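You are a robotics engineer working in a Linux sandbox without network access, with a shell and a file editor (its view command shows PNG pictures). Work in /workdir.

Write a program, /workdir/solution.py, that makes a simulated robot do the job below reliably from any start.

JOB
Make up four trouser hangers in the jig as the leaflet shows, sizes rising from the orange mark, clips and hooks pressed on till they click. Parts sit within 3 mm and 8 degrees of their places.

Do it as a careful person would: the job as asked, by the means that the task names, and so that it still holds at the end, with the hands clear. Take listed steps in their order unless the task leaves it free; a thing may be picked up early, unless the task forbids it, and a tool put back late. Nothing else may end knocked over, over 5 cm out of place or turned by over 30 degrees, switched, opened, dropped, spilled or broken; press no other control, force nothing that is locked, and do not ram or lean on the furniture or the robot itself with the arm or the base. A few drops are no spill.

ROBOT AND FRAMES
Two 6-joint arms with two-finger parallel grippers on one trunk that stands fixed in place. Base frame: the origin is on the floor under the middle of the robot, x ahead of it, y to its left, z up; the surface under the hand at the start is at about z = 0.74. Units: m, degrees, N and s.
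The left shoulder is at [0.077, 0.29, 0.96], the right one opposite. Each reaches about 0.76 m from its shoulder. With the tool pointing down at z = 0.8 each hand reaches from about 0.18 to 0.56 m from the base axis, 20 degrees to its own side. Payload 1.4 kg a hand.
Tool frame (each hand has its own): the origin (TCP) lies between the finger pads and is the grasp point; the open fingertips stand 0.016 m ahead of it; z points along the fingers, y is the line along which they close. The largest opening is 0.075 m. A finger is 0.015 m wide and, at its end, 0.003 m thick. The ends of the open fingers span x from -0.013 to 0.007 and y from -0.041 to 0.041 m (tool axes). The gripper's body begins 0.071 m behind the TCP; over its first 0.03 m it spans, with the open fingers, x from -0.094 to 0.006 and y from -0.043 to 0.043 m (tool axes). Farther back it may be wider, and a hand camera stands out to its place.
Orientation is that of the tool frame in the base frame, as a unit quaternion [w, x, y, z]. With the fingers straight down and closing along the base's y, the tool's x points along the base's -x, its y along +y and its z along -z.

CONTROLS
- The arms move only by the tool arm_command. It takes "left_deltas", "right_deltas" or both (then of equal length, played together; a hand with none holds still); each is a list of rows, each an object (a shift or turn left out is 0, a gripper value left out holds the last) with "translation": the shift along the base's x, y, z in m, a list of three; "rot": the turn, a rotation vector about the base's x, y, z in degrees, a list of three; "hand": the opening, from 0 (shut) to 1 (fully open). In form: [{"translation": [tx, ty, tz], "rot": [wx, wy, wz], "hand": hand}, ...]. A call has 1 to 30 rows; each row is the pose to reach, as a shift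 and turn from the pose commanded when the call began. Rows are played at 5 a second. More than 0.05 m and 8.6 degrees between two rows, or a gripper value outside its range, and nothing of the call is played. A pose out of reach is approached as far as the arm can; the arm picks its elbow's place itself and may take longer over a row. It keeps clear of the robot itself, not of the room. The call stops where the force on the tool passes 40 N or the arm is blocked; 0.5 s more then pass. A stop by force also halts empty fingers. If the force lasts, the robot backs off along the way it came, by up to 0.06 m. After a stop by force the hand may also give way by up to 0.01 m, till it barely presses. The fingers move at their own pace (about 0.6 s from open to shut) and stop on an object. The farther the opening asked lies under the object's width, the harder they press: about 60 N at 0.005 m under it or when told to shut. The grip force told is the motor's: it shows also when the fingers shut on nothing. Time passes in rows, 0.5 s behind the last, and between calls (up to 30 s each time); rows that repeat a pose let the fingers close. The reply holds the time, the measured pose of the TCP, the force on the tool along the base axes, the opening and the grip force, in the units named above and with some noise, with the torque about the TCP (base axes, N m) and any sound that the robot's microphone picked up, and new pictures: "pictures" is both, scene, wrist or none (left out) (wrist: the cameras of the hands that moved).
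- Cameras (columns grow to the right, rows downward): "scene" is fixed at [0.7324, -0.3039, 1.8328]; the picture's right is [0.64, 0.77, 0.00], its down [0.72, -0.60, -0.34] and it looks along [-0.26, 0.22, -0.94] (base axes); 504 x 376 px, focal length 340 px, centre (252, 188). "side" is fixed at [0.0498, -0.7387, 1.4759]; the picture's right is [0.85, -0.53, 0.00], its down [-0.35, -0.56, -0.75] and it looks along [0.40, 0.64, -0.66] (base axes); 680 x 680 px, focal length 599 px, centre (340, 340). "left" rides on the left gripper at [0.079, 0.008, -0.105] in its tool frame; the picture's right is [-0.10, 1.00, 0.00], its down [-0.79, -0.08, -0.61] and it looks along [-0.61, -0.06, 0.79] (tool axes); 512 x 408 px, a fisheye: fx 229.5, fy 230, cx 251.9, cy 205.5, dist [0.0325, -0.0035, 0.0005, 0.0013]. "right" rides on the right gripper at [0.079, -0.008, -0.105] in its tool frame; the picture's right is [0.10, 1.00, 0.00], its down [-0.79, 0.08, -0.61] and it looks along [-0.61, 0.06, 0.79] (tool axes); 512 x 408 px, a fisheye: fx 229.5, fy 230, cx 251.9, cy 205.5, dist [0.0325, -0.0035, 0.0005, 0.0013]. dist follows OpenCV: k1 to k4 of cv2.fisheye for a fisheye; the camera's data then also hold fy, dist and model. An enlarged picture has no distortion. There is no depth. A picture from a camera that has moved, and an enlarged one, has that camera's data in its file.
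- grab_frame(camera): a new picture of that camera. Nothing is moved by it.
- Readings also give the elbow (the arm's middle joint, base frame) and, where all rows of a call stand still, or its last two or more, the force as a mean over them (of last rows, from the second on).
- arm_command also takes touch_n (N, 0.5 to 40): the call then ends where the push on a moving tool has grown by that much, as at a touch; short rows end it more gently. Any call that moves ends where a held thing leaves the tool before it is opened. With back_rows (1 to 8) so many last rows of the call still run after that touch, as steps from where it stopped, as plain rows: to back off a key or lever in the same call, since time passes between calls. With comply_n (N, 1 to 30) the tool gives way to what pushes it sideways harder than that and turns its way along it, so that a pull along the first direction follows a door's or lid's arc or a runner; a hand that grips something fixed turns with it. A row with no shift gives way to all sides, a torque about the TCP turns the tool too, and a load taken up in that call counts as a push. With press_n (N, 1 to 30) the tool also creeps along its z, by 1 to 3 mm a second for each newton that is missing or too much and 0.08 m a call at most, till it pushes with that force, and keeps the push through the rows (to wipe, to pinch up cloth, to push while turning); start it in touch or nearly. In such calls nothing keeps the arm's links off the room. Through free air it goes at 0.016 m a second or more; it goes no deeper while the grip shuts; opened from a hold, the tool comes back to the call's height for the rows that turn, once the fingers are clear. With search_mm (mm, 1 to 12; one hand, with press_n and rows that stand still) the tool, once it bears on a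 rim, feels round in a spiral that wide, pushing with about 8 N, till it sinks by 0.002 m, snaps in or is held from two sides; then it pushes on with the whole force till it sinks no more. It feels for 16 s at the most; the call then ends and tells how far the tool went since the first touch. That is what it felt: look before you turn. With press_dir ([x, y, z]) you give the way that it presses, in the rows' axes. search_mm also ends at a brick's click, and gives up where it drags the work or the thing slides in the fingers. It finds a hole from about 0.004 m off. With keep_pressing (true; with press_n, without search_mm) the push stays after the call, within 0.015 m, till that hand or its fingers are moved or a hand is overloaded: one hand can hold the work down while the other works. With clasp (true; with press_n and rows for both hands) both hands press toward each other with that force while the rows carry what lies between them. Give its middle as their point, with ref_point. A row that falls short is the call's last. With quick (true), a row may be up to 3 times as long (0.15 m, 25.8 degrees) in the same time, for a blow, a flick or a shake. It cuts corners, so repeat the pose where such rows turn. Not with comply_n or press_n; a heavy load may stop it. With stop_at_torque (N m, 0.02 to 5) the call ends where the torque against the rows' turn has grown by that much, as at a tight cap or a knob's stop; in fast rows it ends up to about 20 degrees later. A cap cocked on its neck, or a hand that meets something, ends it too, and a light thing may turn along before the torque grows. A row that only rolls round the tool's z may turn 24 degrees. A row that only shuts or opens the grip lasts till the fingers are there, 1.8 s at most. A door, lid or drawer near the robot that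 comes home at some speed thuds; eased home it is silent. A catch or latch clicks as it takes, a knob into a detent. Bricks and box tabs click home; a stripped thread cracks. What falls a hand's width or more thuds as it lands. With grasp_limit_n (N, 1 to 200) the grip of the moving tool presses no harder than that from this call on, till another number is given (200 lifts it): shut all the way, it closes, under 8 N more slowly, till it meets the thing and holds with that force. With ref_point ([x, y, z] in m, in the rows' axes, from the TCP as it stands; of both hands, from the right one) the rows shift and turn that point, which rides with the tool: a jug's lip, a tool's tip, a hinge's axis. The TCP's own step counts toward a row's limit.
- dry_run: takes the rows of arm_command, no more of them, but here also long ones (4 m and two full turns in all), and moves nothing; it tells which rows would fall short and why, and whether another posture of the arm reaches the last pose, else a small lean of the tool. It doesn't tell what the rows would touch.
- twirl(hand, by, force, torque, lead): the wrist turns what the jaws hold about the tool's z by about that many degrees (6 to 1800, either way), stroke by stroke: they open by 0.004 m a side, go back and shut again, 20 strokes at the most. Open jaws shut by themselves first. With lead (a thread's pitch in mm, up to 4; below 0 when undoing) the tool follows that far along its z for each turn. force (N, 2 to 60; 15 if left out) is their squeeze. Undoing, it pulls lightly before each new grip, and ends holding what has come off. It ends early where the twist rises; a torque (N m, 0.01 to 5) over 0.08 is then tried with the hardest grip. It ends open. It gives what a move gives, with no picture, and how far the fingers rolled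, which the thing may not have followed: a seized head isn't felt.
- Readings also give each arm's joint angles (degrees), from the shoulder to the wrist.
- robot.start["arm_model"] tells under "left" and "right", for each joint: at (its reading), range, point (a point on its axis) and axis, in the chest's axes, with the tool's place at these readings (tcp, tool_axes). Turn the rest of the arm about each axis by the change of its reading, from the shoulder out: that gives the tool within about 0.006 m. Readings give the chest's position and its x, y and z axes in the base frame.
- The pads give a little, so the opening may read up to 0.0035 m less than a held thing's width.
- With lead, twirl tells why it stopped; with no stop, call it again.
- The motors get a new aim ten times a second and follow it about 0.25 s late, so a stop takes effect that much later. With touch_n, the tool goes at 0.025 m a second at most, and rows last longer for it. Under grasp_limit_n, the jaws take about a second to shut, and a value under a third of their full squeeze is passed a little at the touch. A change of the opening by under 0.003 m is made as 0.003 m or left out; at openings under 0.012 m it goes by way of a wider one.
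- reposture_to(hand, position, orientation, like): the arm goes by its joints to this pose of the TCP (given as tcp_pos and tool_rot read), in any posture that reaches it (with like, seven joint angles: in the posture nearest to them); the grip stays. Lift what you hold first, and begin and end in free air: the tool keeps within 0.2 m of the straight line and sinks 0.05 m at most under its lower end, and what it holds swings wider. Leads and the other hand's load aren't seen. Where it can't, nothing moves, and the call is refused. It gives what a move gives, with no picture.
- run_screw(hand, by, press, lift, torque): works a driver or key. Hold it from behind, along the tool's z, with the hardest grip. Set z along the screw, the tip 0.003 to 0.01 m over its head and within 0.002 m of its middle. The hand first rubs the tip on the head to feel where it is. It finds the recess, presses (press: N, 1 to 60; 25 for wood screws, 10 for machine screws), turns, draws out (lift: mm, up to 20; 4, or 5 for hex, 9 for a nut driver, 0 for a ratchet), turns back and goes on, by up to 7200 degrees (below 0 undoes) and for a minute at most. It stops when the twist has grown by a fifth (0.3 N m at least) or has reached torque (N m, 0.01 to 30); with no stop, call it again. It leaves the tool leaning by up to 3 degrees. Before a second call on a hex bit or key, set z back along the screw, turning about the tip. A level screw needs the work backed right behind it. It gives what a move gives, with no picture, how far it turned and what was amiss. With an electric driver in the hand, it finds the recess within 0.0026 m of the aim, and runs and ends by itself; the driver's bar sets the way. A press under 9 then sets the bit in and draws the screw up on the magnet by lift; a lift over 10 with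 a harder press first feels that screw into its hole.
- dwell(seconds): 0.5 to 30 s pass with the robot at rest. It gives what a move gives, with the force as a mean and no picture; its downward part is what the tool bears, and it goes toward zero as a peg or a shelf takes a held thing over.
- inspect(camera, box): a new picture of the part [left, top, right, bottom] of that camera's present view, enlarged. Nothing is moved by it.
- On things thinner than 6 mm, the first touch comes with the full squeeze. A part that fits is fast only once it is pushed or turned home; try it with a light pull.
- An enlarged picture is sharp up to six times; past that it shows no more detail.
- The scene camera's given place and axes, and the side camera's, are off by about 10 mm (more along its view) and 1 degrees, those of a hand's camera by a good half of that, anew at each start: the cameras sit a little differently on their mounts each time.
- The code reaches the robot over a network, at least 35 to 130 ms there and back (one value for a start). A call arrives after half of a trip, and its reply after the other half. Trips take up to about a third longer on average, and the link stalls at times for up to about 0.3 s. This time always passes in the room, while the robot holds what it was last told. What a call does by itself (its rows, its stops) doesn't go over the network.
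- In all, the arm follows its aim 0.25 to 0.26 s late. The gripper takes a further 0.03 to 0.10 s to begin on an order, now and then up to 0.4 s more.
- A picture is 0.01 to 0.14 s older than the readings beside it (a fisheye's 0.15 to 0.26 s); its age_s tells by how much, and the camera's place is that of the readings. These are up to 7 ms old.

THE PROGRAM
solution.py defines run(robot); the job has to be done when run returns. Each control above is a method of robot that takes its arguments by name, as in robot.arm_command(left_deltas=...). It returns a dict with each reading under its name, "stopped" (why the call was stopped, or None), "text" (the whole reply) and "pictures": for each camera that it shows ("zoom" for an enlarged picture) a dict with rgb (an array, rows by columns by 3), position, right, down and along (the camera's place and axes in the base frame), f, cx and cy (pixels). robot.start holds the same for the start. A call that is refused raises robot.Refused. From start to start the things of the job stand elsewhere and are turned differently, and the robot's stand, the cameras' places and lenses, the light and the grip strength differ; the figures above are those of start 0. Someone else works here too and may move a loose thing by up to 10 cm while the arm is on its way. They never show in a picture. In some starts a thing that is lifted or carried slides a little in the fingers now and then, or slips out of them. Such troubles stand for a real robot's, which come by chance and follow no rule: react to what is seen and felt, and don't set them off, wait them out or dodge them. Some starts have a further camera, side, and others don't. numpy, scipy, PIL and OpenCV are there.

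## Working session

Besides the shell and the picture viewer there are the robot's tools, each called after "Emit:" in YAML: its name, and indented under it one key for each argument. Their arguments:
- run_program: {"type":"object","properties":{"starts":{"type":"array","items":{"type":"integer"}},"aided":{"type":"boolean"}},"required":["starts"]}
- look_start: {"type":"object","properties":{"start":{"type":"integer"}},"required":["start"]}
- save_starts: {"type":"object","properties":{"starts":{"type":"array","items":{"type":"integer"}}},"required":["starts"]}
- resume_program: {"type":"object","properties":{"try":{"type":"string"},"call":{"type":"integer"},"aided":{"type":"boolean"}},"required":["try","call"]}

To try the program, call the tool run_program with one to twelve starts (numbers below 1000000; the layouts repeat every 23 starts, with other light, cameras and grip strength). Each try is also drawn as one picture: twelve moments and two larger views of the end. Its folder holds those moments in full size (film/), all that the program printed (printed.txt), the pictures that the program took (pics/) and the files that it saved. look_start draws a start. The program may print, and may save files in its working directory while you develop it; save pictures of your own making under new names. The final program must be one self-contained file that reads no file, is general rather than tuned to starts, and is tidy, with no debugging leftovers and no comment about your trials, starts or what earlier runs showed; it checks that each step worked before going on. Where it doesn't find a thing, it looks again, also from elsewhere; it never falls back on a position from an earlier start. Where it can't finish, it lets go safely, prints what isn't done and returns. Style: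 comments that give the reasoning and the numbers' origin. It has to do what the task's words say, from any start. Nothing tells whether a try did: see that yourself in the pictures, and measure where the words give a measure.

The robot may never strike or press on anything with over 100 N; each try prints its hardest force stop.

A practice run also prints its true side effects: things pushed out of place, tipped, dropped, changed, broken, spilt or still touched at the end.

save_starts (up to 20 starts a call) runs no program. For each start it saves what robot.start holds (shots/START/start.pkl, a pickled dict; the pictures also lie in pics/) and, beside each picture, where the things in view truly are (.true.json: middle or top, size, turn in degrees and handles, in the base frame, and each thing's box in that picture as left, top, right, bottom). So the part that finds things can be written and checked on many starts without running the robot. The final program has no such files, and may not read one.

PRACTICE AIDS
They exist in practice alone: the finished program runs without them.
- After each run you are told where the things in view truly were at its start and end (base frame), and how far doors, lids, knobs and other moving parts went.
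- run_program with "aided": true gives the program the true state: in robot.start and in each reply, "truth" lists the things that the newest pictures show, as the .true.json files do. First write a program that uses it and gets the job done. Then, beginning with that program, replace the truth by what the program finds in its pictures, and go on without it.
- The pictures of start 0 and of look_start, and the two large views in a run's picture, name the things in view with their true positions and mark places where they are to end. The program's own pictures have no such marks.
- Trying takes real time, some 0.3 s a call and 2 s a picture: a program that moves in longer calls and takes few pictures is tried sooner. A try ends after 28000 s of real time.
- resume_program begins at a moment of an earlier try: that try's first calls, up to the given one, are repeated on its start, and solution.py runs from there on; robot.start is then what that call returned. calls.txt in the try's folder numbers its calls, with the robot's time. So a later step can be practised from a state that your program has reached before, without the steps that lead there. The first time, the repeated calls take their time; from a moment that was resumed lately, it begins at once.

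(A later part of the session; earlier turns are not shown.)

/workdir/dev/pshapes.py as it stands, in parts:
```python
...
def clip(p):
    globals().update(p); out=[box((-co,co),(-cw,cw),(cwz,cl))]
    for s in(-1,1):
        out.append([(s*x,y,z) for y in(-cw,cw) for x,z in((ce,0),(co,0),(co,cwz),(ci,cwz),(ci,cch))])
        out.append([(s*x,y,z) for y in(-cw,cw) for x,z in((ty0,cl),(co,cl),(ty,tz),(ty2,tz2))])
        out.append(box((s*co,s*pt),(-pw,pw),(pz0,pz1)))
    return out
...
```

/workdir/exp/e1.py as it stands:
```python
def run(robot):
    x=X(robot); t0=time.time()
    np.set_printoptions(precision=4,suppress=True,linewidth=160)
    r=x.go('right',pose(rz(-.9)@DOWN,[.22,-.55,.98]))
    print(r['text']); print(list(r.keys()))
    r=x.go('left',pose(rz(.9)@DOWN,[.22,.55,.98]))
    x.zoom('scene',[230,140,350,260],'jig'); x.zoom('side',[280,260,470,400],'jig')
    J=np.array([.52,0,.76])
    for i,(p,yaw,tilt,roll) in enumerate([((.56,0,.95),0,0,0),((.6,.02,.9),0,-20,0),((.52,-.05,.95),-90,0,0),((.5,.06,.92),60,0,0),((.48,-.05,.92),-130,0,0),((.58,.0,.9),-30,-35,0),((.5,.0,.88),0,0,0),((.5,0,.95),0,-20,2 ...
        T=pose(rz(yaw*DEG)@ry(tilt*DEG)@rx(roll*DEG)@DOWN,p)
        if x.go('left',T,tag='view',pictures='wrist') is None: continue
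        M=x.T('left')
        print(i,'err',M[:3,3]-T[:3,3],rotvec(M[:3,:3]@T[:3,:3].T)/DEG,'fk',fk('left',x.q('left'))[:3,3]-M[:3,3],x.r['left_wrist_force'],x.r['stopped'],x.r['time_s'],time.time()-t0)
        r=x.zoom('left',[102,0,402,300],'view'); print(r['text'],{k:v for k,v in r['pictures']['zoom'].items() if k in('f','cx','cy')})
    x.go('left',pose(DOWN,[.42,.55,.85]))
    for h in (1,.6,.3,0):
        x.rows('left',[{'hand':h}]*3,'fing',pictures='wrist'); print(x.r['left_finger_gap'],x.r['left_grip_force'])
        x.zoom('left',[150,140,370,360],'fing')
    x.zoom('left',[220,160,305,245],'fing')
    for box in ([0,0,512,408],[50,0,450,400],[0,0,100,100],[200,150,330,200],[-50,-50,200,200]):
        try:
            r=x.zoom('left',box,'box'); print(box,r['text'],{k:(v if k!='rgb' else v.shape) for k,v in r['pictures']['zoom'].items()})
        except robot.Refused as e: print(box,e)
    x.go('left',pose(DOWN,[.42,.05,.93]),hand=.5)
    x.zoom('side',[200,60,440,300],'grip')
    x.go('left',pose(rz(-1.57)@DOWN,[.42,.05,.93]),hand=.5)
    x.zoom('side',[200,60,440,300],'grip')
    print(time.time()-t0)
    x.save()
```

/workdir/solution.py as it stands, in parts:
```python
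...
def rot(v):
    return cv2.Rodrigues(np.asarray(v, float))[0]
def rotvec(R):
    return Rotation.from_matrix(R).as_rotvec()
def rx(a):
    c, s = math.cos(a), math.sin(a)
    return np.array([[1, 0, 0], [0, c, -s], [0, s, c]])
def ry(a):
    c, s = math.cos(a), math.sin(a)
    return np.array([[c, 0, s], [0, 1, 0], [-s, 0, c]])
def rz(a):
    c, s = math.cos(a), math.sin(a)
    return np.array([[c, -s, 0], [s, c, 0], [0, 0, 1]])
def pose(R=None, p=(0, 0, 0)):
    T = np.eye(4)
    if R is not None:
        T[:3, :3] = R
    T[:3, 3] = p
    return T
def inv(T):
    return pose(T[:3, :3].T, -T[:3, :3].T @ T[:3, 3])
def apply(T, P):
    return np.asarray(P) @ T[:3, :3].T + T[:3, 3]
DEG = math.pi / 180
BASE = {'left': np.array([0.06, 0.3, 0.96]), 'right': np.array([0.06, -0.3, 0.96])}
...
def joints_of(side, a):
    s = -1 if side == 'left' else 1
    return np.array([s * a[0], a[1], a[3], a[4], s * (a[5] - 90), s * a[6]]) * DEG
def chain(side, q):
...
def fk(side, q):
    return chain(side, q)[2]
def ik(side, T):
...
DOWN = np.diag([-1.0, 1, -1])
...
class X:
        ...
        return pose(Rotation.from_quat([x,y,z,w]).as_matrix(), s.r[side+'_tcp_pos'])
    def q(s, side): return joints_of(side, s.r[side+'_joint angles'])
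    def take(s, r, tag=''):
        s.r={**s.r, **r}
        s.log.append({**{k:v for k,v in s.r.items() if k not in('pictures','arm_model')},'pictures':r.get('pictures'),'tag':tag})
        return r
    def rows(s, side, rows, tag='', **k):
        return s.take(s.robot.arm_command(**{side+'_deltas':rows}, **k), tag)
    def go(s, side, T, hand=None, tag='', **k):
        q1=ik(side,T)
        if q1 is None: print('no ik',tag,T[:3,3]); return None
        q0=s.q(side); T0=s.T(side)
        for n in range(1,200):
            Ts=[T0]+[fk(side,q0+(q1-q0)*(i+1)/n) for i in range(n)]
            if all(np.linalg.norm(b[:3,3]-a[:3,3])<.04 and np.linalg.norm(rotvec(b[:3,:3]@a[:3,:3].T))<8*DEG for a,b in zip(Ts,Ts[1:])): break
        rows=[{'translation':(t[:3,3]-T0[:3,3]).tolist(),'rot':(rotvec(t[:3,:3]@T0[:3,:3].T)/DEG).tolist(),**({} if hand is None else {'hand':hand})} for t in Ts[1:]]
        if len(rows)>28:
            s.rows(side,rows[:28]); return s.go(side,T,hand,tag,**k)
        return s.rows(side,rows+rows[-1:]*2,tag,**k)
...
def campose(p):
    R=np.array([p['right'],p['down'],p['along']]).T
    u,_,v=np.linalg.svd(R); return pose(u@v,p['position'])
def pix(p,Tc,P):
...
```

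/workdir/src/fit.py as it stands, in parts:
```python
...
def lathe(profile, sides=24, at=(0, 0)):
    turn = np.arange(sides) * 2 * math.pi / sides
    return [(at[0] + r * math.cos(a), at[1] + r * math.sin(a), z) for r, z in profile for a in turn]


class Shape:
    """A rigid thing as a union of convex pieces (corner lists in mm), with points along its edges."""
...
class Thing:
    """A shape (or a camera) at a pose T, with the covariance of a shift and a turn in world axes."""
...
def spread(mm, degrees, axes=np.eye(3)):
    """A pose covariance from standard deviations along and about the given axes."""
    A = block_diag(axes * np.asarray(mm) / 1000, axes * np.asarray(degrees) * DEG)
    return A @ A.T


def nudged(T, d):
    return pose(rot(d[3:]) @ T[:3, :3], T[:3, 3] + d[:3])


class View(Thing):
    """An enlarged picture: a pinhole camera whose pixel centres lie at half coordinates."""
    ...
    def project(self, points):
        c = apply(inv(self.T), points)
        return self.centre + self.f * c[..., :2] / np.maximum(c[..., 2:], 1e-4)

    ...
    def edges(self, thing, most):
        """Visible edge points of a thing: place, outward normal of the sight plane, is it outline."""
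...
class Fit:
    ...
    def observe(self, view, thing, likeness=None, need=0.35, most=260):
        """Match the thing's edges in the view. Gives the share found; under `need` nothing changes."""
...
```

```bash
cd /workdir
cat > src/parts.py <<'E'

# ---------------------------------------------------------------- the parts, in mm
def jig_pieces():
    pieces = [box((-115, 115), (-130, 130), (0, 4)), box((-115.2, -101), (-70, 70), (0, 4.3))]
    gaps = [-118.85, -90, -30, 30, 90, 118.85]
    for s in (-1, 1):
        pieces.append(box((-115, 115), (s * 110, s * 130), (4, 41)))
        pieces.append([(x, s * y, z) for x in (-115, 115)
                       for y, z in ((120.6, 41), (130, 41), (130, 52), (122.7, 52), (120.6, 48.6))])
        pieces += [box((a + 3.85, b - 3.85), (s * 110, s * 120.6), (41, 48.6))
                   + box((a + 5.85, b - 5.85), (s * 110, s * 120.6), (52,)) for a, b in zip(gaps, gaps[1:])]
    return pieces


def bar_pieces(sides=24):
    bumps = [[(x, s * at + y, z) for x in (-3.2, 3.2) for y, z in ((-3.2, 17.8), (0, 23), (3.2, 17.8))]
             for s in (-1, 1) for at in (65, 93)]
    return [box((-3.25, 3.25), (-119.8, 119.8), (0.2, 17.8)), lathe([(10, 4), (10, 22)], sides),
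            lathe([(5.9, 22), (5.9, 38)], sides), lathe([(2.55, 37), (2.55, 38.25)], 12)] + bumps


def clip_pieces():
    pieces = [box((-8.1, 8.1), (-11, 11), (41, 45))]
    for s in (-1, 1):
        for profile in (((6, 0), (8.1, 0), (8.1, 41), (4, 41), (4, 4.4)), ((4.6, 45), (8.1, 45), (9.5, 55.7), (6.9, 56))):
            pieces.append([(s * x, y, z) for y in (-11, 11) for x, z in profile])
        pieces.append(box((s * 8.1, s * 8.7), (-4, 4), (20, 44)))
    return pieces


def marker_pieces(sides=24):
    return [lathe([(11, 0), (11, 16)], sides), lathe([(6.4, -0.25), (6.4, 16.25)], sides)]


LOOP_Z, LOOP_R = 71.7, 20.3
WIRE = np.array([(0, 29.5), (0, 45)] + [(-LOOP_R * math.cos(a), LOOP_Z + LOOP_R * math.sin(a))
                                        for a in np.linspace(-71, 199, 15) * DEG])


def hook_pieces(sides=24):
    runs = np.diff(WIRE, axis=0)
    runs /= np.linalg.norm(runs, axis=1)[:, None]
    mitres = np.vstack([runs[:1], runs]) + np.vstack([runs, runs[-1:]])
    mitres *= 2 / (mitres * mitres).sum(1)[:, None]
    rings = [[(a, y + b * v, z - b * u) for a, b, _ in lathe([(2, 0)], sides // 2)]
             for (y, z), (u, v) in zip(WIRE, mitres)]
    return [lathe([(1.2, 0), (2, 1.2), (2, 12)], sides // 2), lathe([(7.5, 12), (7.5, 26), (4, 29.5)], sides)] + \
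        [a + b for a, b in zip(rings, rings[1:])]


def finger_pieces(s):
    """The finger on side s of the tool, with its pad in the plane y = 0."""
    levels = [box((-4, 7), (0, s * 2.7), (16,)), box((-30, 7), (0, s * 6.5), (-11,)),
              box((-60, 7), (s * 2.5, s * 15.5), (-42,)), box((-98, 7), (s * 3.5, s * 19), (-53,)),
              box((-98, 7), (s * 4.5, s * 22), (-66,))]
    return [a + b for a, b in zip(levels, levels[1:])]


JIG, BAR, CLIP, MARKER, HOOK = (Shape(jig_pieces(), 2), Shape(bar_pieces()), Shape(clip_pieces(), 0.8),
                                Shape(marker_pieces(), 0.7), Shape(hook_pieces()))
FINGERS = [Shape(finger_pieces(s)) for s in (-1, 1)]
PALM = Shape([box((-97, 7), (-44, 44), (-90, -64))], 6)
E
cat > src/arm.py <<'E'

# ---------------------------------------------------------------- cameras and arms
def camera_pose(picture):
    u, _, v = np.linalg.svd(np.array([picture['right'], picture['down'], picture['along']]).T)
    return pose(u @ v, picture['position'])


def pose_error(A, B):
    """The shift and turn that take pose B to pose A."""
    return np.r_[A[:3, 3] - B[:3, 3], rotvec(A[:3, :3] @ B[:3, :3].T)]


class Link:
    """The robot, with its newest readings."""

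    def __init__(self, robot):
        self.robot, self.read = robot, dict(robot.start)

    def call(self, name, **arguments):
        reply = getattr(self.robot, name)(**arguments)
        self.read.update(reply)
        return reply

    def enlarge(self, camera, T, points, margin):
        """A picture of the points and a margin round them, from the camera thought to be at T."""
        lens = self.lenses[camera]
        c = apply(inv(T), np.atleast_2d(points))
        far = np.linalg.norm(c, axis=1)[:, None]
        sideways = np.cross(c, [0, 1, 0]) / far
        c = np.vstack([c + s * margin * d for s in (-1, 1) for d in (sideways, np.cross(c, sideways) / far)])
        if 'dist' in lens:
            r = np.hypot(c[:, 0], c[:, 1]) + 1e-9
            angle = np.minimum(np.arctan2(r, c[:, 2]), 62 * DEG)
            flat = c[:, :2] * (angle * (1 + lens['dist'][0] * angle ** 2) / r)[:, None]
        else:
            flat = c[:, :2] / c[:, 2:]
        pixels = flat * lens['f'] + [lens['cx'], lens['cy']]
        size = np.array(lens['rgb'].shape[1::-1])
        low = np.clip(np.floor(pixels.min(0)), 0, size - 30)
        high = np.clip(np.ceil(pixels.max(0)), low + 30, size)
        return self.call('inspect', camera=camera, box=[int(v) for v in (*low, *high)])['pictures']['zoom']


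class Arm:
    STIFFNESS = np.array([330, 435, 370, 14, 14, 14])
    # Unknowns: camera shift and turn on its mount, joint zeros, sag of four joints, shift of the base.
    DOUBT = np.r_[[0.005] * 3, [0.6 * DEG] * 3, np.array([1.5, 1, 1, 2.5, 2.5, 3]) * DEG,
                  np.array([0.06, 0.15, 0.3, 0.3]) * DEG, 0.02, 0.02, 0.003, 0.15 * DEG, 0.15 * DEG]

    def __init__(self, link, side):
        self.link, self.side = link, side
        self.errors, self.errors_cov = np.zeros(len(self.DOUBT)), np.diag(self.DOUBT ** 2)
        self.nominal_mount = inv(self.reading()[1]) @ camera_pose(link.lenses[side])
        self.opening = 0.075

    def get(self, name):
        return self.link.read[f'{self.side}_{name}']

    def reading(self):
        """Joint angles and tool pose as read. The position is told more finely than the angles."""
        q = joints_of(self.side, self.get('joint angles'))
        return q, pose(fk(self.side, q)[:3, :3], self.get('tcp_pos'))

    def bent(self, q, errors):
        """How far the joints truly are from their readings: a zero error, and sag under the links' weight."""
        points, axes, T = chain(self.side, q)
        centres = np.array([*(points[1:4] + points[2:5]) / 2, apply(T, [-0.044, 0, -0.11])])
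        weights = -9.81 * np.array([1.5, 1.0, 0.5, 1.1])
        levers = np.array([weights[j:] @ (centres[j:] - points[j + 1]) for j in range(4)])
        torques = axes[1:5, 0] * levers[:, 1] - axes[1:5, 1] * levers[:, 0]
        return errors[6:12] + np.r_[0, errors[12:16] * torques, 0]

    def footing(self, errors):
        return pose(rot([*errors[19:], 0]), BASE[self.side] + errors[16:19]) @ pose(None, -BASE[self.side])

    def true_pose(self, q, errors=None):
        errors = self.errors if errors is None else errors
        return self.footing(errors) @ fk(self.side, q + self.bent(q, errors))

    def tool(self, errors=None):
        q, T = self.reading()
        true = self.true_pose(q, errors)
        true[:3, 3] += T[:3, 3] - fk(self.side, q)[:3, 3]
        return true

    def mount(self, errors=None):
        return nudged(self.nominal_mount, (self.errors if errors is None else errors)[:6])

    def camera(self, errors=None):
        return self.tool(errors) @ self.mount(errors)

    def joints_for(self, T):
        """The readings at which the tool truly is at T; None if out of reach."""
        true = ik(self.side, inv(self.footing(self.errors)) @ T)
        if true is None:
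            return None
        return true - self.bent(true - self.errors[6:12], self.errors)

    def slope(self, predict, errors):
        here = predict(errors)
        return np.array([pose_error(predict(errors + d), here) for d in 1e-4 * np.eye(len(errors))]).T / 1e-4

    def learn(self, predict, seen, cov):
        """Kalman update of the arm's errors from one measured pose."""
        errors = self.errors
        for _ in range(2):
            H = self.slope(predict, errors)
            gain = self.errors_cov @ H.T @ np.linalg.inv(H @ self.errors_cov @ H.T + cov)
            errors = self.errors + gain @ (pose_error(seen, predict(errors)) + H @ (errors - self.errors))
        self.errors, self.errors_cov = errors, self.errors_cov - gain @ H @ self.errors_cov

    def hand_things(self, T):
        half = self.get('finger_gap') / 2
        return [Thing(shape, T @ pose(None, (0, y, 0))) for shape, y in zip([*FINGERS, PALM], (-half, half, 0))]

    def look(self, points, margin, cov=None):
        T = self.camera()
        view = View(self.link.enlarge(self.side, T, points, margin), T, spread(1.0, 0.25) if cov is None else cov)
        view.screens = self.hand_things(self.tool())
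        return view

    def send(self, poses, origin, opening=None, **options):
        """Play poses (as read) as rows, which count from the pose `origin`."""
        if opening is not None:
            self.opening = opening
        rows = []
        for T in poses:
            d = pose_error(T, origin)
            rows.append({'translation': d[:3].tolist(), 'rot': (d[3:] / DEG).tolist()})
            if opening is not None:
                rows[-1]['hand'] = float(np.clip(opening / 0.075, 0, 1))
        return self.link.call('arm_command', **{self.side + '_deltas': rows}, **options)

    def follow(self, waypoints, pace=1.0, **options):
        """Go through joint readings, in rows of at most 36 mm and 7 degrees times `pace`, easing in and out."""
        q, origin = self.reading()
        fine = [origin]
        for goal in waypoints:
            n = int(np.abs(goal - q).max() / DEG) + 1
            fine += [fk(self.side, q + (goal - q) * (k + 1) / n) for k in range(n)]
            q = goal
        moves = np.array([pose_error(b, a) for a, b in zip(fine, fine[1:])])
        cost = np.maximum(np.linalg.norm(moves[:, :3], axis=1) / 0.036, np.linalg.norm(moves[:, 3:], axis=1) / (7 * DEG))
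        total = np.r_[0, np.cumsum(cost + 1e-9)]
        n = int(total[-1] / pace) + (3 if total[-1] > 0.15 else 1)
        sizes = np.minimum(1, np.minimum(np.arange(n) + 1, np.arange(n)[::-1] + 0.6) / 2)
        poses = []
        for at in np.cumsum(sizes) / sizes.sum() * total[-1]:
            k = min(np.searchsorted(total, at) - 1, len(moves) - 1)
            poses.append(nudged(fine[k], moves[k] * (at - total[k]) / (total[k + 1] - total[k])))
        for k in range(0, len(poses), 30):
            reply = self.send(poses[k:k + 30], origin, **options)
            origin = poses[k:k + 30][-1]
            if reply['stopped']:
                break
        return reply

    def line(self, T, pace=0.35, **options):
        """Take the tool straight to the true pose T."""
        here = self.tool()
        d = pose_error(T, here)
        n = int(max(np.linalg.norm(d[:3]) / 0.008, np.linalg.norm(d[3:]) / (3 * DEG))) + 1
        waypoints = [self.joints_for(nudged(here, d * (k + 1) / n)) for k in range(n)]
        return self.follow([q for q in waypoints if q is not None], pace, **options)

    def settle(self, T, within=0.0004):
        """Friction leaves the tool a millimetre or two off: send the rest until the readings agree."""
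        goal = fk(self.side, self.joints_for(T))
        for k in range(8):
            now = self.reading()[1]
            d = pose_error(goal, now)
            if np.linalg.norm(d[:3]) < within and np.linalg.norm(d[3:]) < 0.7 * DEG:
                break
            self.send([nudged(now, d * np.repeat([0.9, 0.9 if np.linalg.norm(d[3:]) > 0.6 * DEG else 0], 3))], now)
        return k

    def grip(self, opening, force=None, rows=1):
        now = self.reading()[1]
        self.send([now] * rows, now, opening, **({} if force is None else {'grasp_limit_n': force}))
        return self.get('finger_gap')

    def jacobian(self, q, point):
        points, axes, _ = chain(self.side, q)
        return np.cross(axes, point - points).T
E
cat > exp/base2.py <<'E'
import pickle, time, traceback
LOG=[]; TXT=[]
np.set_printoptions(precision=2,suppress=True,linewidth=170)
def say(*a): TXT.append(' '.join(str(x) for x in a))
class LLink(Link):
    n=0
    def call(s,name,**k):
        r=Link.call(s,name,**k); s.n+=1
        LOG.append({**{a:b for a,b in s.read.items() if a not in('pictures','arm_model')},'pictures':r.get('pictures'),'tag':s.tag,'cam':k.get('camera'),'args':k})
        extra=[t for t in r['text'].split('\n') if not t.startswith(('left_','right_','chest','time','left joints','right joints')) and 'times; it' not in t]
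        if extra: say('  call',s.n,extra)
        return r
def drawn(v,things,gamma=.75):
    im=np.ascontiguousarray((255*(v.rgb[...,::-1].clip(0,255)/255)**gamma).astype(np.uint8))
    for t in things:
        P,o,ol,_=v.edges(t,700)
        for u,k in zip(v.project(P)+.5,ol): im[int(u[1]),int(u[0])]=(0,0,255) if k else (0,255,0)
    return im
NP=[0]
def shot(v,things,name):
    NP[0]+=1; im=drawn(v,things); cv2.putText(im,f'{NP[0]} {name}',(4,14),0,.5,(255,0,255),1); cv2.imwrite(f'v{NP[0]:03d}_{name}.jpg',im,[1,92])
def tool_at(p,yaw,lean,roll=0,at=(0,0,0)):
    R=rz(yaw*DEG)@ry(-lean*DEG)@rx(roll*DEG)@DOWN; return pose(R,np.array(p)-R@np.array(at))
def go(a,T,**k):
    q=a.joints_for(T)
    if q is None: raise RuntimeError('no ik %s'%T)
    return a.follow([q],**k)
def up(a,d,**k): return a.line(pose(None,(0,0,d))@a.tool(),**k)
def parkq(side): return np.array([70 if side=='left' else -70,15,85,75,0,0])*DEG
def setup(robot,jxy):
    link=LLink(robot); link.tag='cal'; link.lenses=robot.start['pictures']
    A={s:Arm(link,s) for s in('left','right')}
    J=Thing(JIG,pose(None,[*jxy,.749]))
    for s in A: A[s].follow([parkq(s)])
    for s,a in A.items():
        g=1 if s=='left' else -1
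        for p,yaw,lean,roll in (((.02,.06,.2),-35,0,0),((.05,.02,.16),0,20,10),((-.02,.0,.2),-100,5,10),((.0,-.03,.15),-70,25,-15),((0,.12,.18),30,5,-15),((.1,.02,.12),-15,40,0)):
            T=tool_at(J.T[:3,3]+[p[0],g*p[1],p[2]],g*yaw,lean,g*roll)
            if a.joints_for(T) is None: say('skip'); continue
            go(a,T); a.send([np.eye(4)],np.eye(4))
            H=a.slope(a.camera,a.errors)
            v=a.look(apply(J.T,JIG.corners),.01,2*H@a.errors_cov@H.T+spread(3,1)); T0=v.T
            q=Fit(v).observe(v,J); say(s,round(q,2),pose_error(v.T,T0)*[1000,1000,1000,57,57,57])
            if q>.4: a.learn(a.camera,v.T,v.cov+spread(.3,.08))
        link.tag='fing'
        go(a,tool_at(J.T[:3,3]+[.06,g*.3,.12],0,10))
        for o in(.07,.02):
            a.grip(o,rows=3); v=a.look(apply(a.tool(),[[0,-o/2-.008,.016],[0,o/2+.008,.016],[0,0,-.025]]),.008); LOG[-1]['mount']=a.mount()
        link.tag='cal'
        say(a.errors/a.DOUBT, np.sqrt(np.diag(a.errors_cov))[:3]*1000)
        a.follow([parkq(s)])
    return link,A,J
def run(robot):
    try: main(robot)
    except Exception: say(traceback.format_exc())
    pickle.dump(LOG,open('log.pkl','wb')); open('out.txt','w').write('\n'.join(TXT)+'\n')
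E
cat > exp/e5.py <<'E'
def main(robot):
    b=[t for t in robot.start['truth'] if 'bar' in t['name']]
    ys=[t['centre'][1] for t in b]; y=max(ys,key=ys.count); x=[t['centre'][0] for t in b if t['centre'][1]==y][0]
    k=round(((x*1000-235)%50)/2); x0=x-.052*k
    link,A,J=setup(robot,(x0+.145,y-.29))
    a=A['left']; rng=np.random.default_rng(0); T=tool_at(J.T[:3,3]+[.05,0,.1],0,45); go(a,T)
    for k in range(8):
        T=pose(None,rng.normal(0,.002 if k%2 else .01,3))@T; a.line(T); e=pose_error(a.tool(),T); n=a.settle(T,.0003); say(n,e*[1000,1000,1000,57,57,57],pose_error(a.tool(),T)*[1000,1000,1000,57,57,57])
E
cat src/{kin,fit,parts,arm}.py exp/base2.py exp/e5.py > solution.py
```

```text
(no output)
```

Emit:
run_program:
  starts: [11,21]
  aided: true

```text
start 11: the program ran to its end; ended at 125 s after 106 calls; force stops 0; side effects: none; picture: runs/008_start11/film.png
truly, at the start (base frame, m): hanger bar middle [0.285, 0.305, 0.768], turned -90.0 degrees; yellow size marker middle [0.437, -0.391, 0.757], turned 5.0 degrees; hanger bar middle [0.337, 0.305, 0.768], turned -90.0 degrees; green size marker middle [0.576, -0.042, 0.757], turned -105.0 degrees; hanger bar middle [0.389, 0.305, 0.768], turned -90.0 degrees; blue size marker middle [0.341, -0.282, 0.757], turned 177.0 degrees; hanger bar middle [0.441, 0.305, 0.768], turned -90.0 degrees; red size marker middle [0.529, -0.217, 0.757], turned -122.0 degrees; trouser clip middle [0.28, -0.045, 0.758], turned -144.0 degrees; trouser clip middle [0.272, -0.149, 0.758], turned 88.0 degrees; swivel hook middle [0.575, 0.269, 0.751], turned -148.0 degrees; trouser clip middle [0.262, -0.289, 0.758], turned -179.0 degrees; trouser clip middle [0.415, -0.161, 0.758],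 turned -165.0 degrees; swivel hook middle [0.229, 0.288, 0.749], turned 133.0 degrees; trouser clip middle [0.404, -0.273, 0.758], turned 121.0 degrees; trouser clip middle [0.527, -0.382, 0.758], turned 106.0 degrees
truly, at the end (base frame, m): hanger bar middle [0.285, 0.305, 0.768], turned -90.0 degrees; yellow size marker middle [0.437, -0.391, 0.757], turned 5.0 degrees; hanger bar middle [0.337, 0.305, 0.768], turned -90.0 degrees; green size marker middle [0.576, -0.042, 0.757], turned -105.0 degrees; hanger bar middle [0.389, 0.305, 0.768], turned -90.0 degrees; blue size marker middle [0.341, -0.282, 0.757], turned 177.0 degrees; hanger bar middle [0.441, 0.305, 0.768], turned -90.0 degrees; red size marker middle [0.529, -0.217, 0.757], turned -122.0 degrees; trouser clip middle [0.28, -0.045, 0.758], turned -144.0 degrees; trouser clip middle [0.272, -0.149, 0.758], turned 88.0 degrees; swivel hook middle [0.575, 0.269, 0.751], turned -148.0 degrees; trouser clip middle [0.262, -0.289, 0.758], turned -179.0 degrees; trouser clip middle [0.415, -0.161, 0.758], turned -165.0 degrees; swivel hook middle [0.229, 0.288, 0.749], turned 133.0 degrees; trouser clip middle [0.404, -0.273, 0.758], turned 121.0 degrees; trouser clip middle [0.527, -0.382, 0.758], turned 106.0 degrees

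start 21: the program ran to its end; ended at 106 s after 85 calls; force stops 0; side effects: none; picture: runs/008_start21/film.png
truly, at the start (base frame, m): hanger bar middle [0.335, 0.255, 0.768], turned -90.0 degrees; yellow size marker middle [0.566, -0.323, 0.757], turned -68.0 degrees; hanger bar middle [0.387, 0.255, 0.768], turned -90.0 degrees; green size marker middle [0.471, -0.474, 0.753], turned -39.0 degrees; hanger bar middle [0.439, 0.255, 0.768], turned -90.0 degrees; blue size marker middle [0.305, -0.304, 0.757], turned -164.0 degrees; hanger bar middle [0.491, 0.255, 0.768], turned -90.0 degrees; red size marker middle [0.628, -0.07, 0.757], turned 101.0 degrees; trouser clip middle [0.487, -0.395, 0.758], turned 163.0 degrees; trouser clip middle [0.37, -0.193, 0.758], turned -119.0 degrees; swivel hook middle [0.641, 0.346, 0.75], turned -143.0 degrees; trouser clip middle [0.399, -0.243, 0.758], turned 29.0 degrees; trouser clip middle [0.344, -0.387, 0.758], turned -83.0 degrees; swivel hook middle [0.608, 0.286, 0.755], turned 34.0 degrees; trouser clip middle [0.306, -0.366, 0.757], turned -78.0 degrees; trouser clip middle [0.502, -0.305, 0.758], turned -142.0 degrees
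truly, at the end (base frame, m): hanger bar middle [0.335, 0.255, 0.768], turned -90.0 degrees; yellow size marker middle [0.566, -0.323, 0.757], turned -68.0 degrees; hanger bar middle [0.387, 0.255, 0.768], turned -90.0 degrees; green size marker middle [0.471, -0.474, 0.753], turned -39.0 degrees; hanger bar middle [0.439, 0.255, 0.768], turned -90.0 degrees; blue size marker middle [0.305, -0.304, 0.757], turned -164.0 degrees; hanger bar middle [0.491, 0.255, 0.768], turned -90.0 degrees; red size marker middle [0.628, -0.07, 0.757], turned 101.0 degrees; trouser clip middle [0.487, -0.395, 0.758], turned 163.0 degrees; trouser clip middle [0.37, -0.193, 0.758], turned -119.0 degrees; swivel hook middle [0.641, 0.346, 0.75], turned -143.0 degrees; trouser clip middle [0.399, -0.243, 0.758], turned 29.0 degrees; trouser clip middle [0.344, -0.387, 0.758], turned -83.0 degrees; swivel hook middle [0.608, 0.286, 0.755], turned 34.0 degrees; trouser clip middle [0.306, -0.366, 0.757], turned -78.0 degrees; trouser clip middle [0.502, -0.305, 0.758], turned -142.0 degrees
```

```bash
cd /workdir; cat runs/008*/out.txt
```

```text
skip
left 0.74 [ 5.62  2.97 -5.88 -0.26  0.91  0.59]
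left 0.63 [-3.54 -1.11 -3.7   0.52  0.48  0.23]
left 0.6 [ 0.31  1.61 -0.65 -0.28 -0.21 -0.06]
left 0.68 [ 0.6  -0.33  4.33 -0.33 -0.32 -0.19]
left 0.75 [ 1.13 -0.33  0.09  0.39 -0.06 -0.18]
[-0.39 -0.01  1.16  0.93  0.54 -0.02  0.48 -0.11  0.45 -0.04  0.41 -0.06 -0.16  0.94  0.04 -0.25  0.12 -0.    0.07  2.08 -1.73] [0.54 1.4  1.12]
skip
skip
right 0.27 [0. 0. 0. 0. 0. 0.]
right 0.42 [ 2.73 -0.95  0.91 -3.88  5.83  0.19]
right 0.72 [ 12.76 -14.44   1.19   0.32   0.81   0.35]
right 0.83 [ 4.63 -7.5  -1.91 -0.73  0.42  0.18]
[-2.53  0.88  0.82 -0.74  1.1  -0.34 -1.12  0.2   0.07  2.02 -0.49 -0.46  1.2   0.9   0.79 -0.52  0.56  0.18  1.27 -0.16 -0.21] [0.96 1.67 1.56]
6 [ 0.48 -1.51  0.78 -0.05 -0.01  0.21] [ 0.05 -0.01  0.02  0.07  0.14  0.32]
7 [ 0.14  0.86 -0.42  0.05  0.15 -0.15] [-0.45  0.06 -0.63  0.05  0.15 -0.25]
7 [-0.67  0.37  1.86 -0.09 -0.05  0.08] [ 0.24 -0.01  0.68 -0.08 -0.13  0.  ]
4 [ 0.39 -0.15 -0.21 -0.1  -0.1  -0.09] [-0.12 -0.05  0.1  -0.03 -0.02 -0.09]
7 [-1.11 -0.04 -0.96  0.17  0.16 -0.12] [-0.5  -0.14 -0.07  0.04  0.01 -0.12]
7 [ 0.37  0.54  0.54 -0.1  -0.06 -0.15] [-0.42 -0.04 -0.34 -0.05  0.04 -0.05]
7 [-0.85  0.25  0.45  0.1   0.04  0.21] [ 0.86 -0.45  0.84 -0.08 -0.13  0.18]
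6 [-0.44 -0.31  0.81 -0.08 -0.13  0.08] [ 0.26  0.1   0.02 -0.01 -0.13  0.11]
skip
skip
skip
skip
left 0.8 [-15.12   5.56  10.23  -1.34   0.05   1.06]
left 0.82 [ 1.74  8.56 -7.72  0.04  0.08  0.01]
[ 1.82  0.17 -0.51 -0.12  0.06 -0.07  0.55 -0.48 -0.39  0.08  0.57 -0.2   0.25 -0.19  0.   -0.02 -0.48  0.39  0.29 -0.02 -0.05] [2.47 3.35 3.85]
skip
skip
right 0.62 [ 1.66  3.49 -1.68 -1.49 -0.55  3.01]
skip
right 0.7 [ 3.32  2.19  3.19  0.89 -0.1   0.33]
right 0.77 [ 1.93 -0.81  1.66 -0.52  0.11 -0.28]
[-0.18  0.9   0.34 -0.23  1.14 -0.48 -0.54  0.02  0.16 -0.11  0.07 -1.25  0.    0.11  0.28 -0.13 -0.22  0.35  0.04 -0.05 -0.06] [0.72 1.58 1.87]
7 [-0.47  0.17 -0.9   0.    0.04  0.04] [ 0.43  0.39 -0.5  -0.07 -0.08  0.17]
7 [ 1.12 -1.2   1.4  -0.21 -0.16  0.15] [-0.98 -0.55 -0.93  0.05  0.14  0.05]
7 [-0.7   1.14  0.78 -0.08 -0.02  0.18] [-0.9   0.84 -0.73  0.12  0.13  0.11]
7 [ 1.34  1.08 -0.71  0.12  0.13  0.01] [ 0.84 -1.22  2.41 -0.21 -0.43  0.  ]
7 [-1.71  1.78 -2.75  0.2   0.27 -0.35] [-1.01  0.41 -1.04  0.06  0.07 -0.32]
2 [ 1.15 -0.27  1.3  -0.04  0.04 -0.02] [ 0.15 -0.11 -0.22  0.09  0.26 -0.05]
4 [-1.67  0.66 -0.46  0.26 -0.06  0.32] [ 0.14  0.08 -0.23  0.08 -0.23  0.29]
1 [-0.21 -1.61  1.44 -0.41  0.05 -0.03] [-0.01 -0.23  0.03 -0.27  0.26 -0.06]
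```

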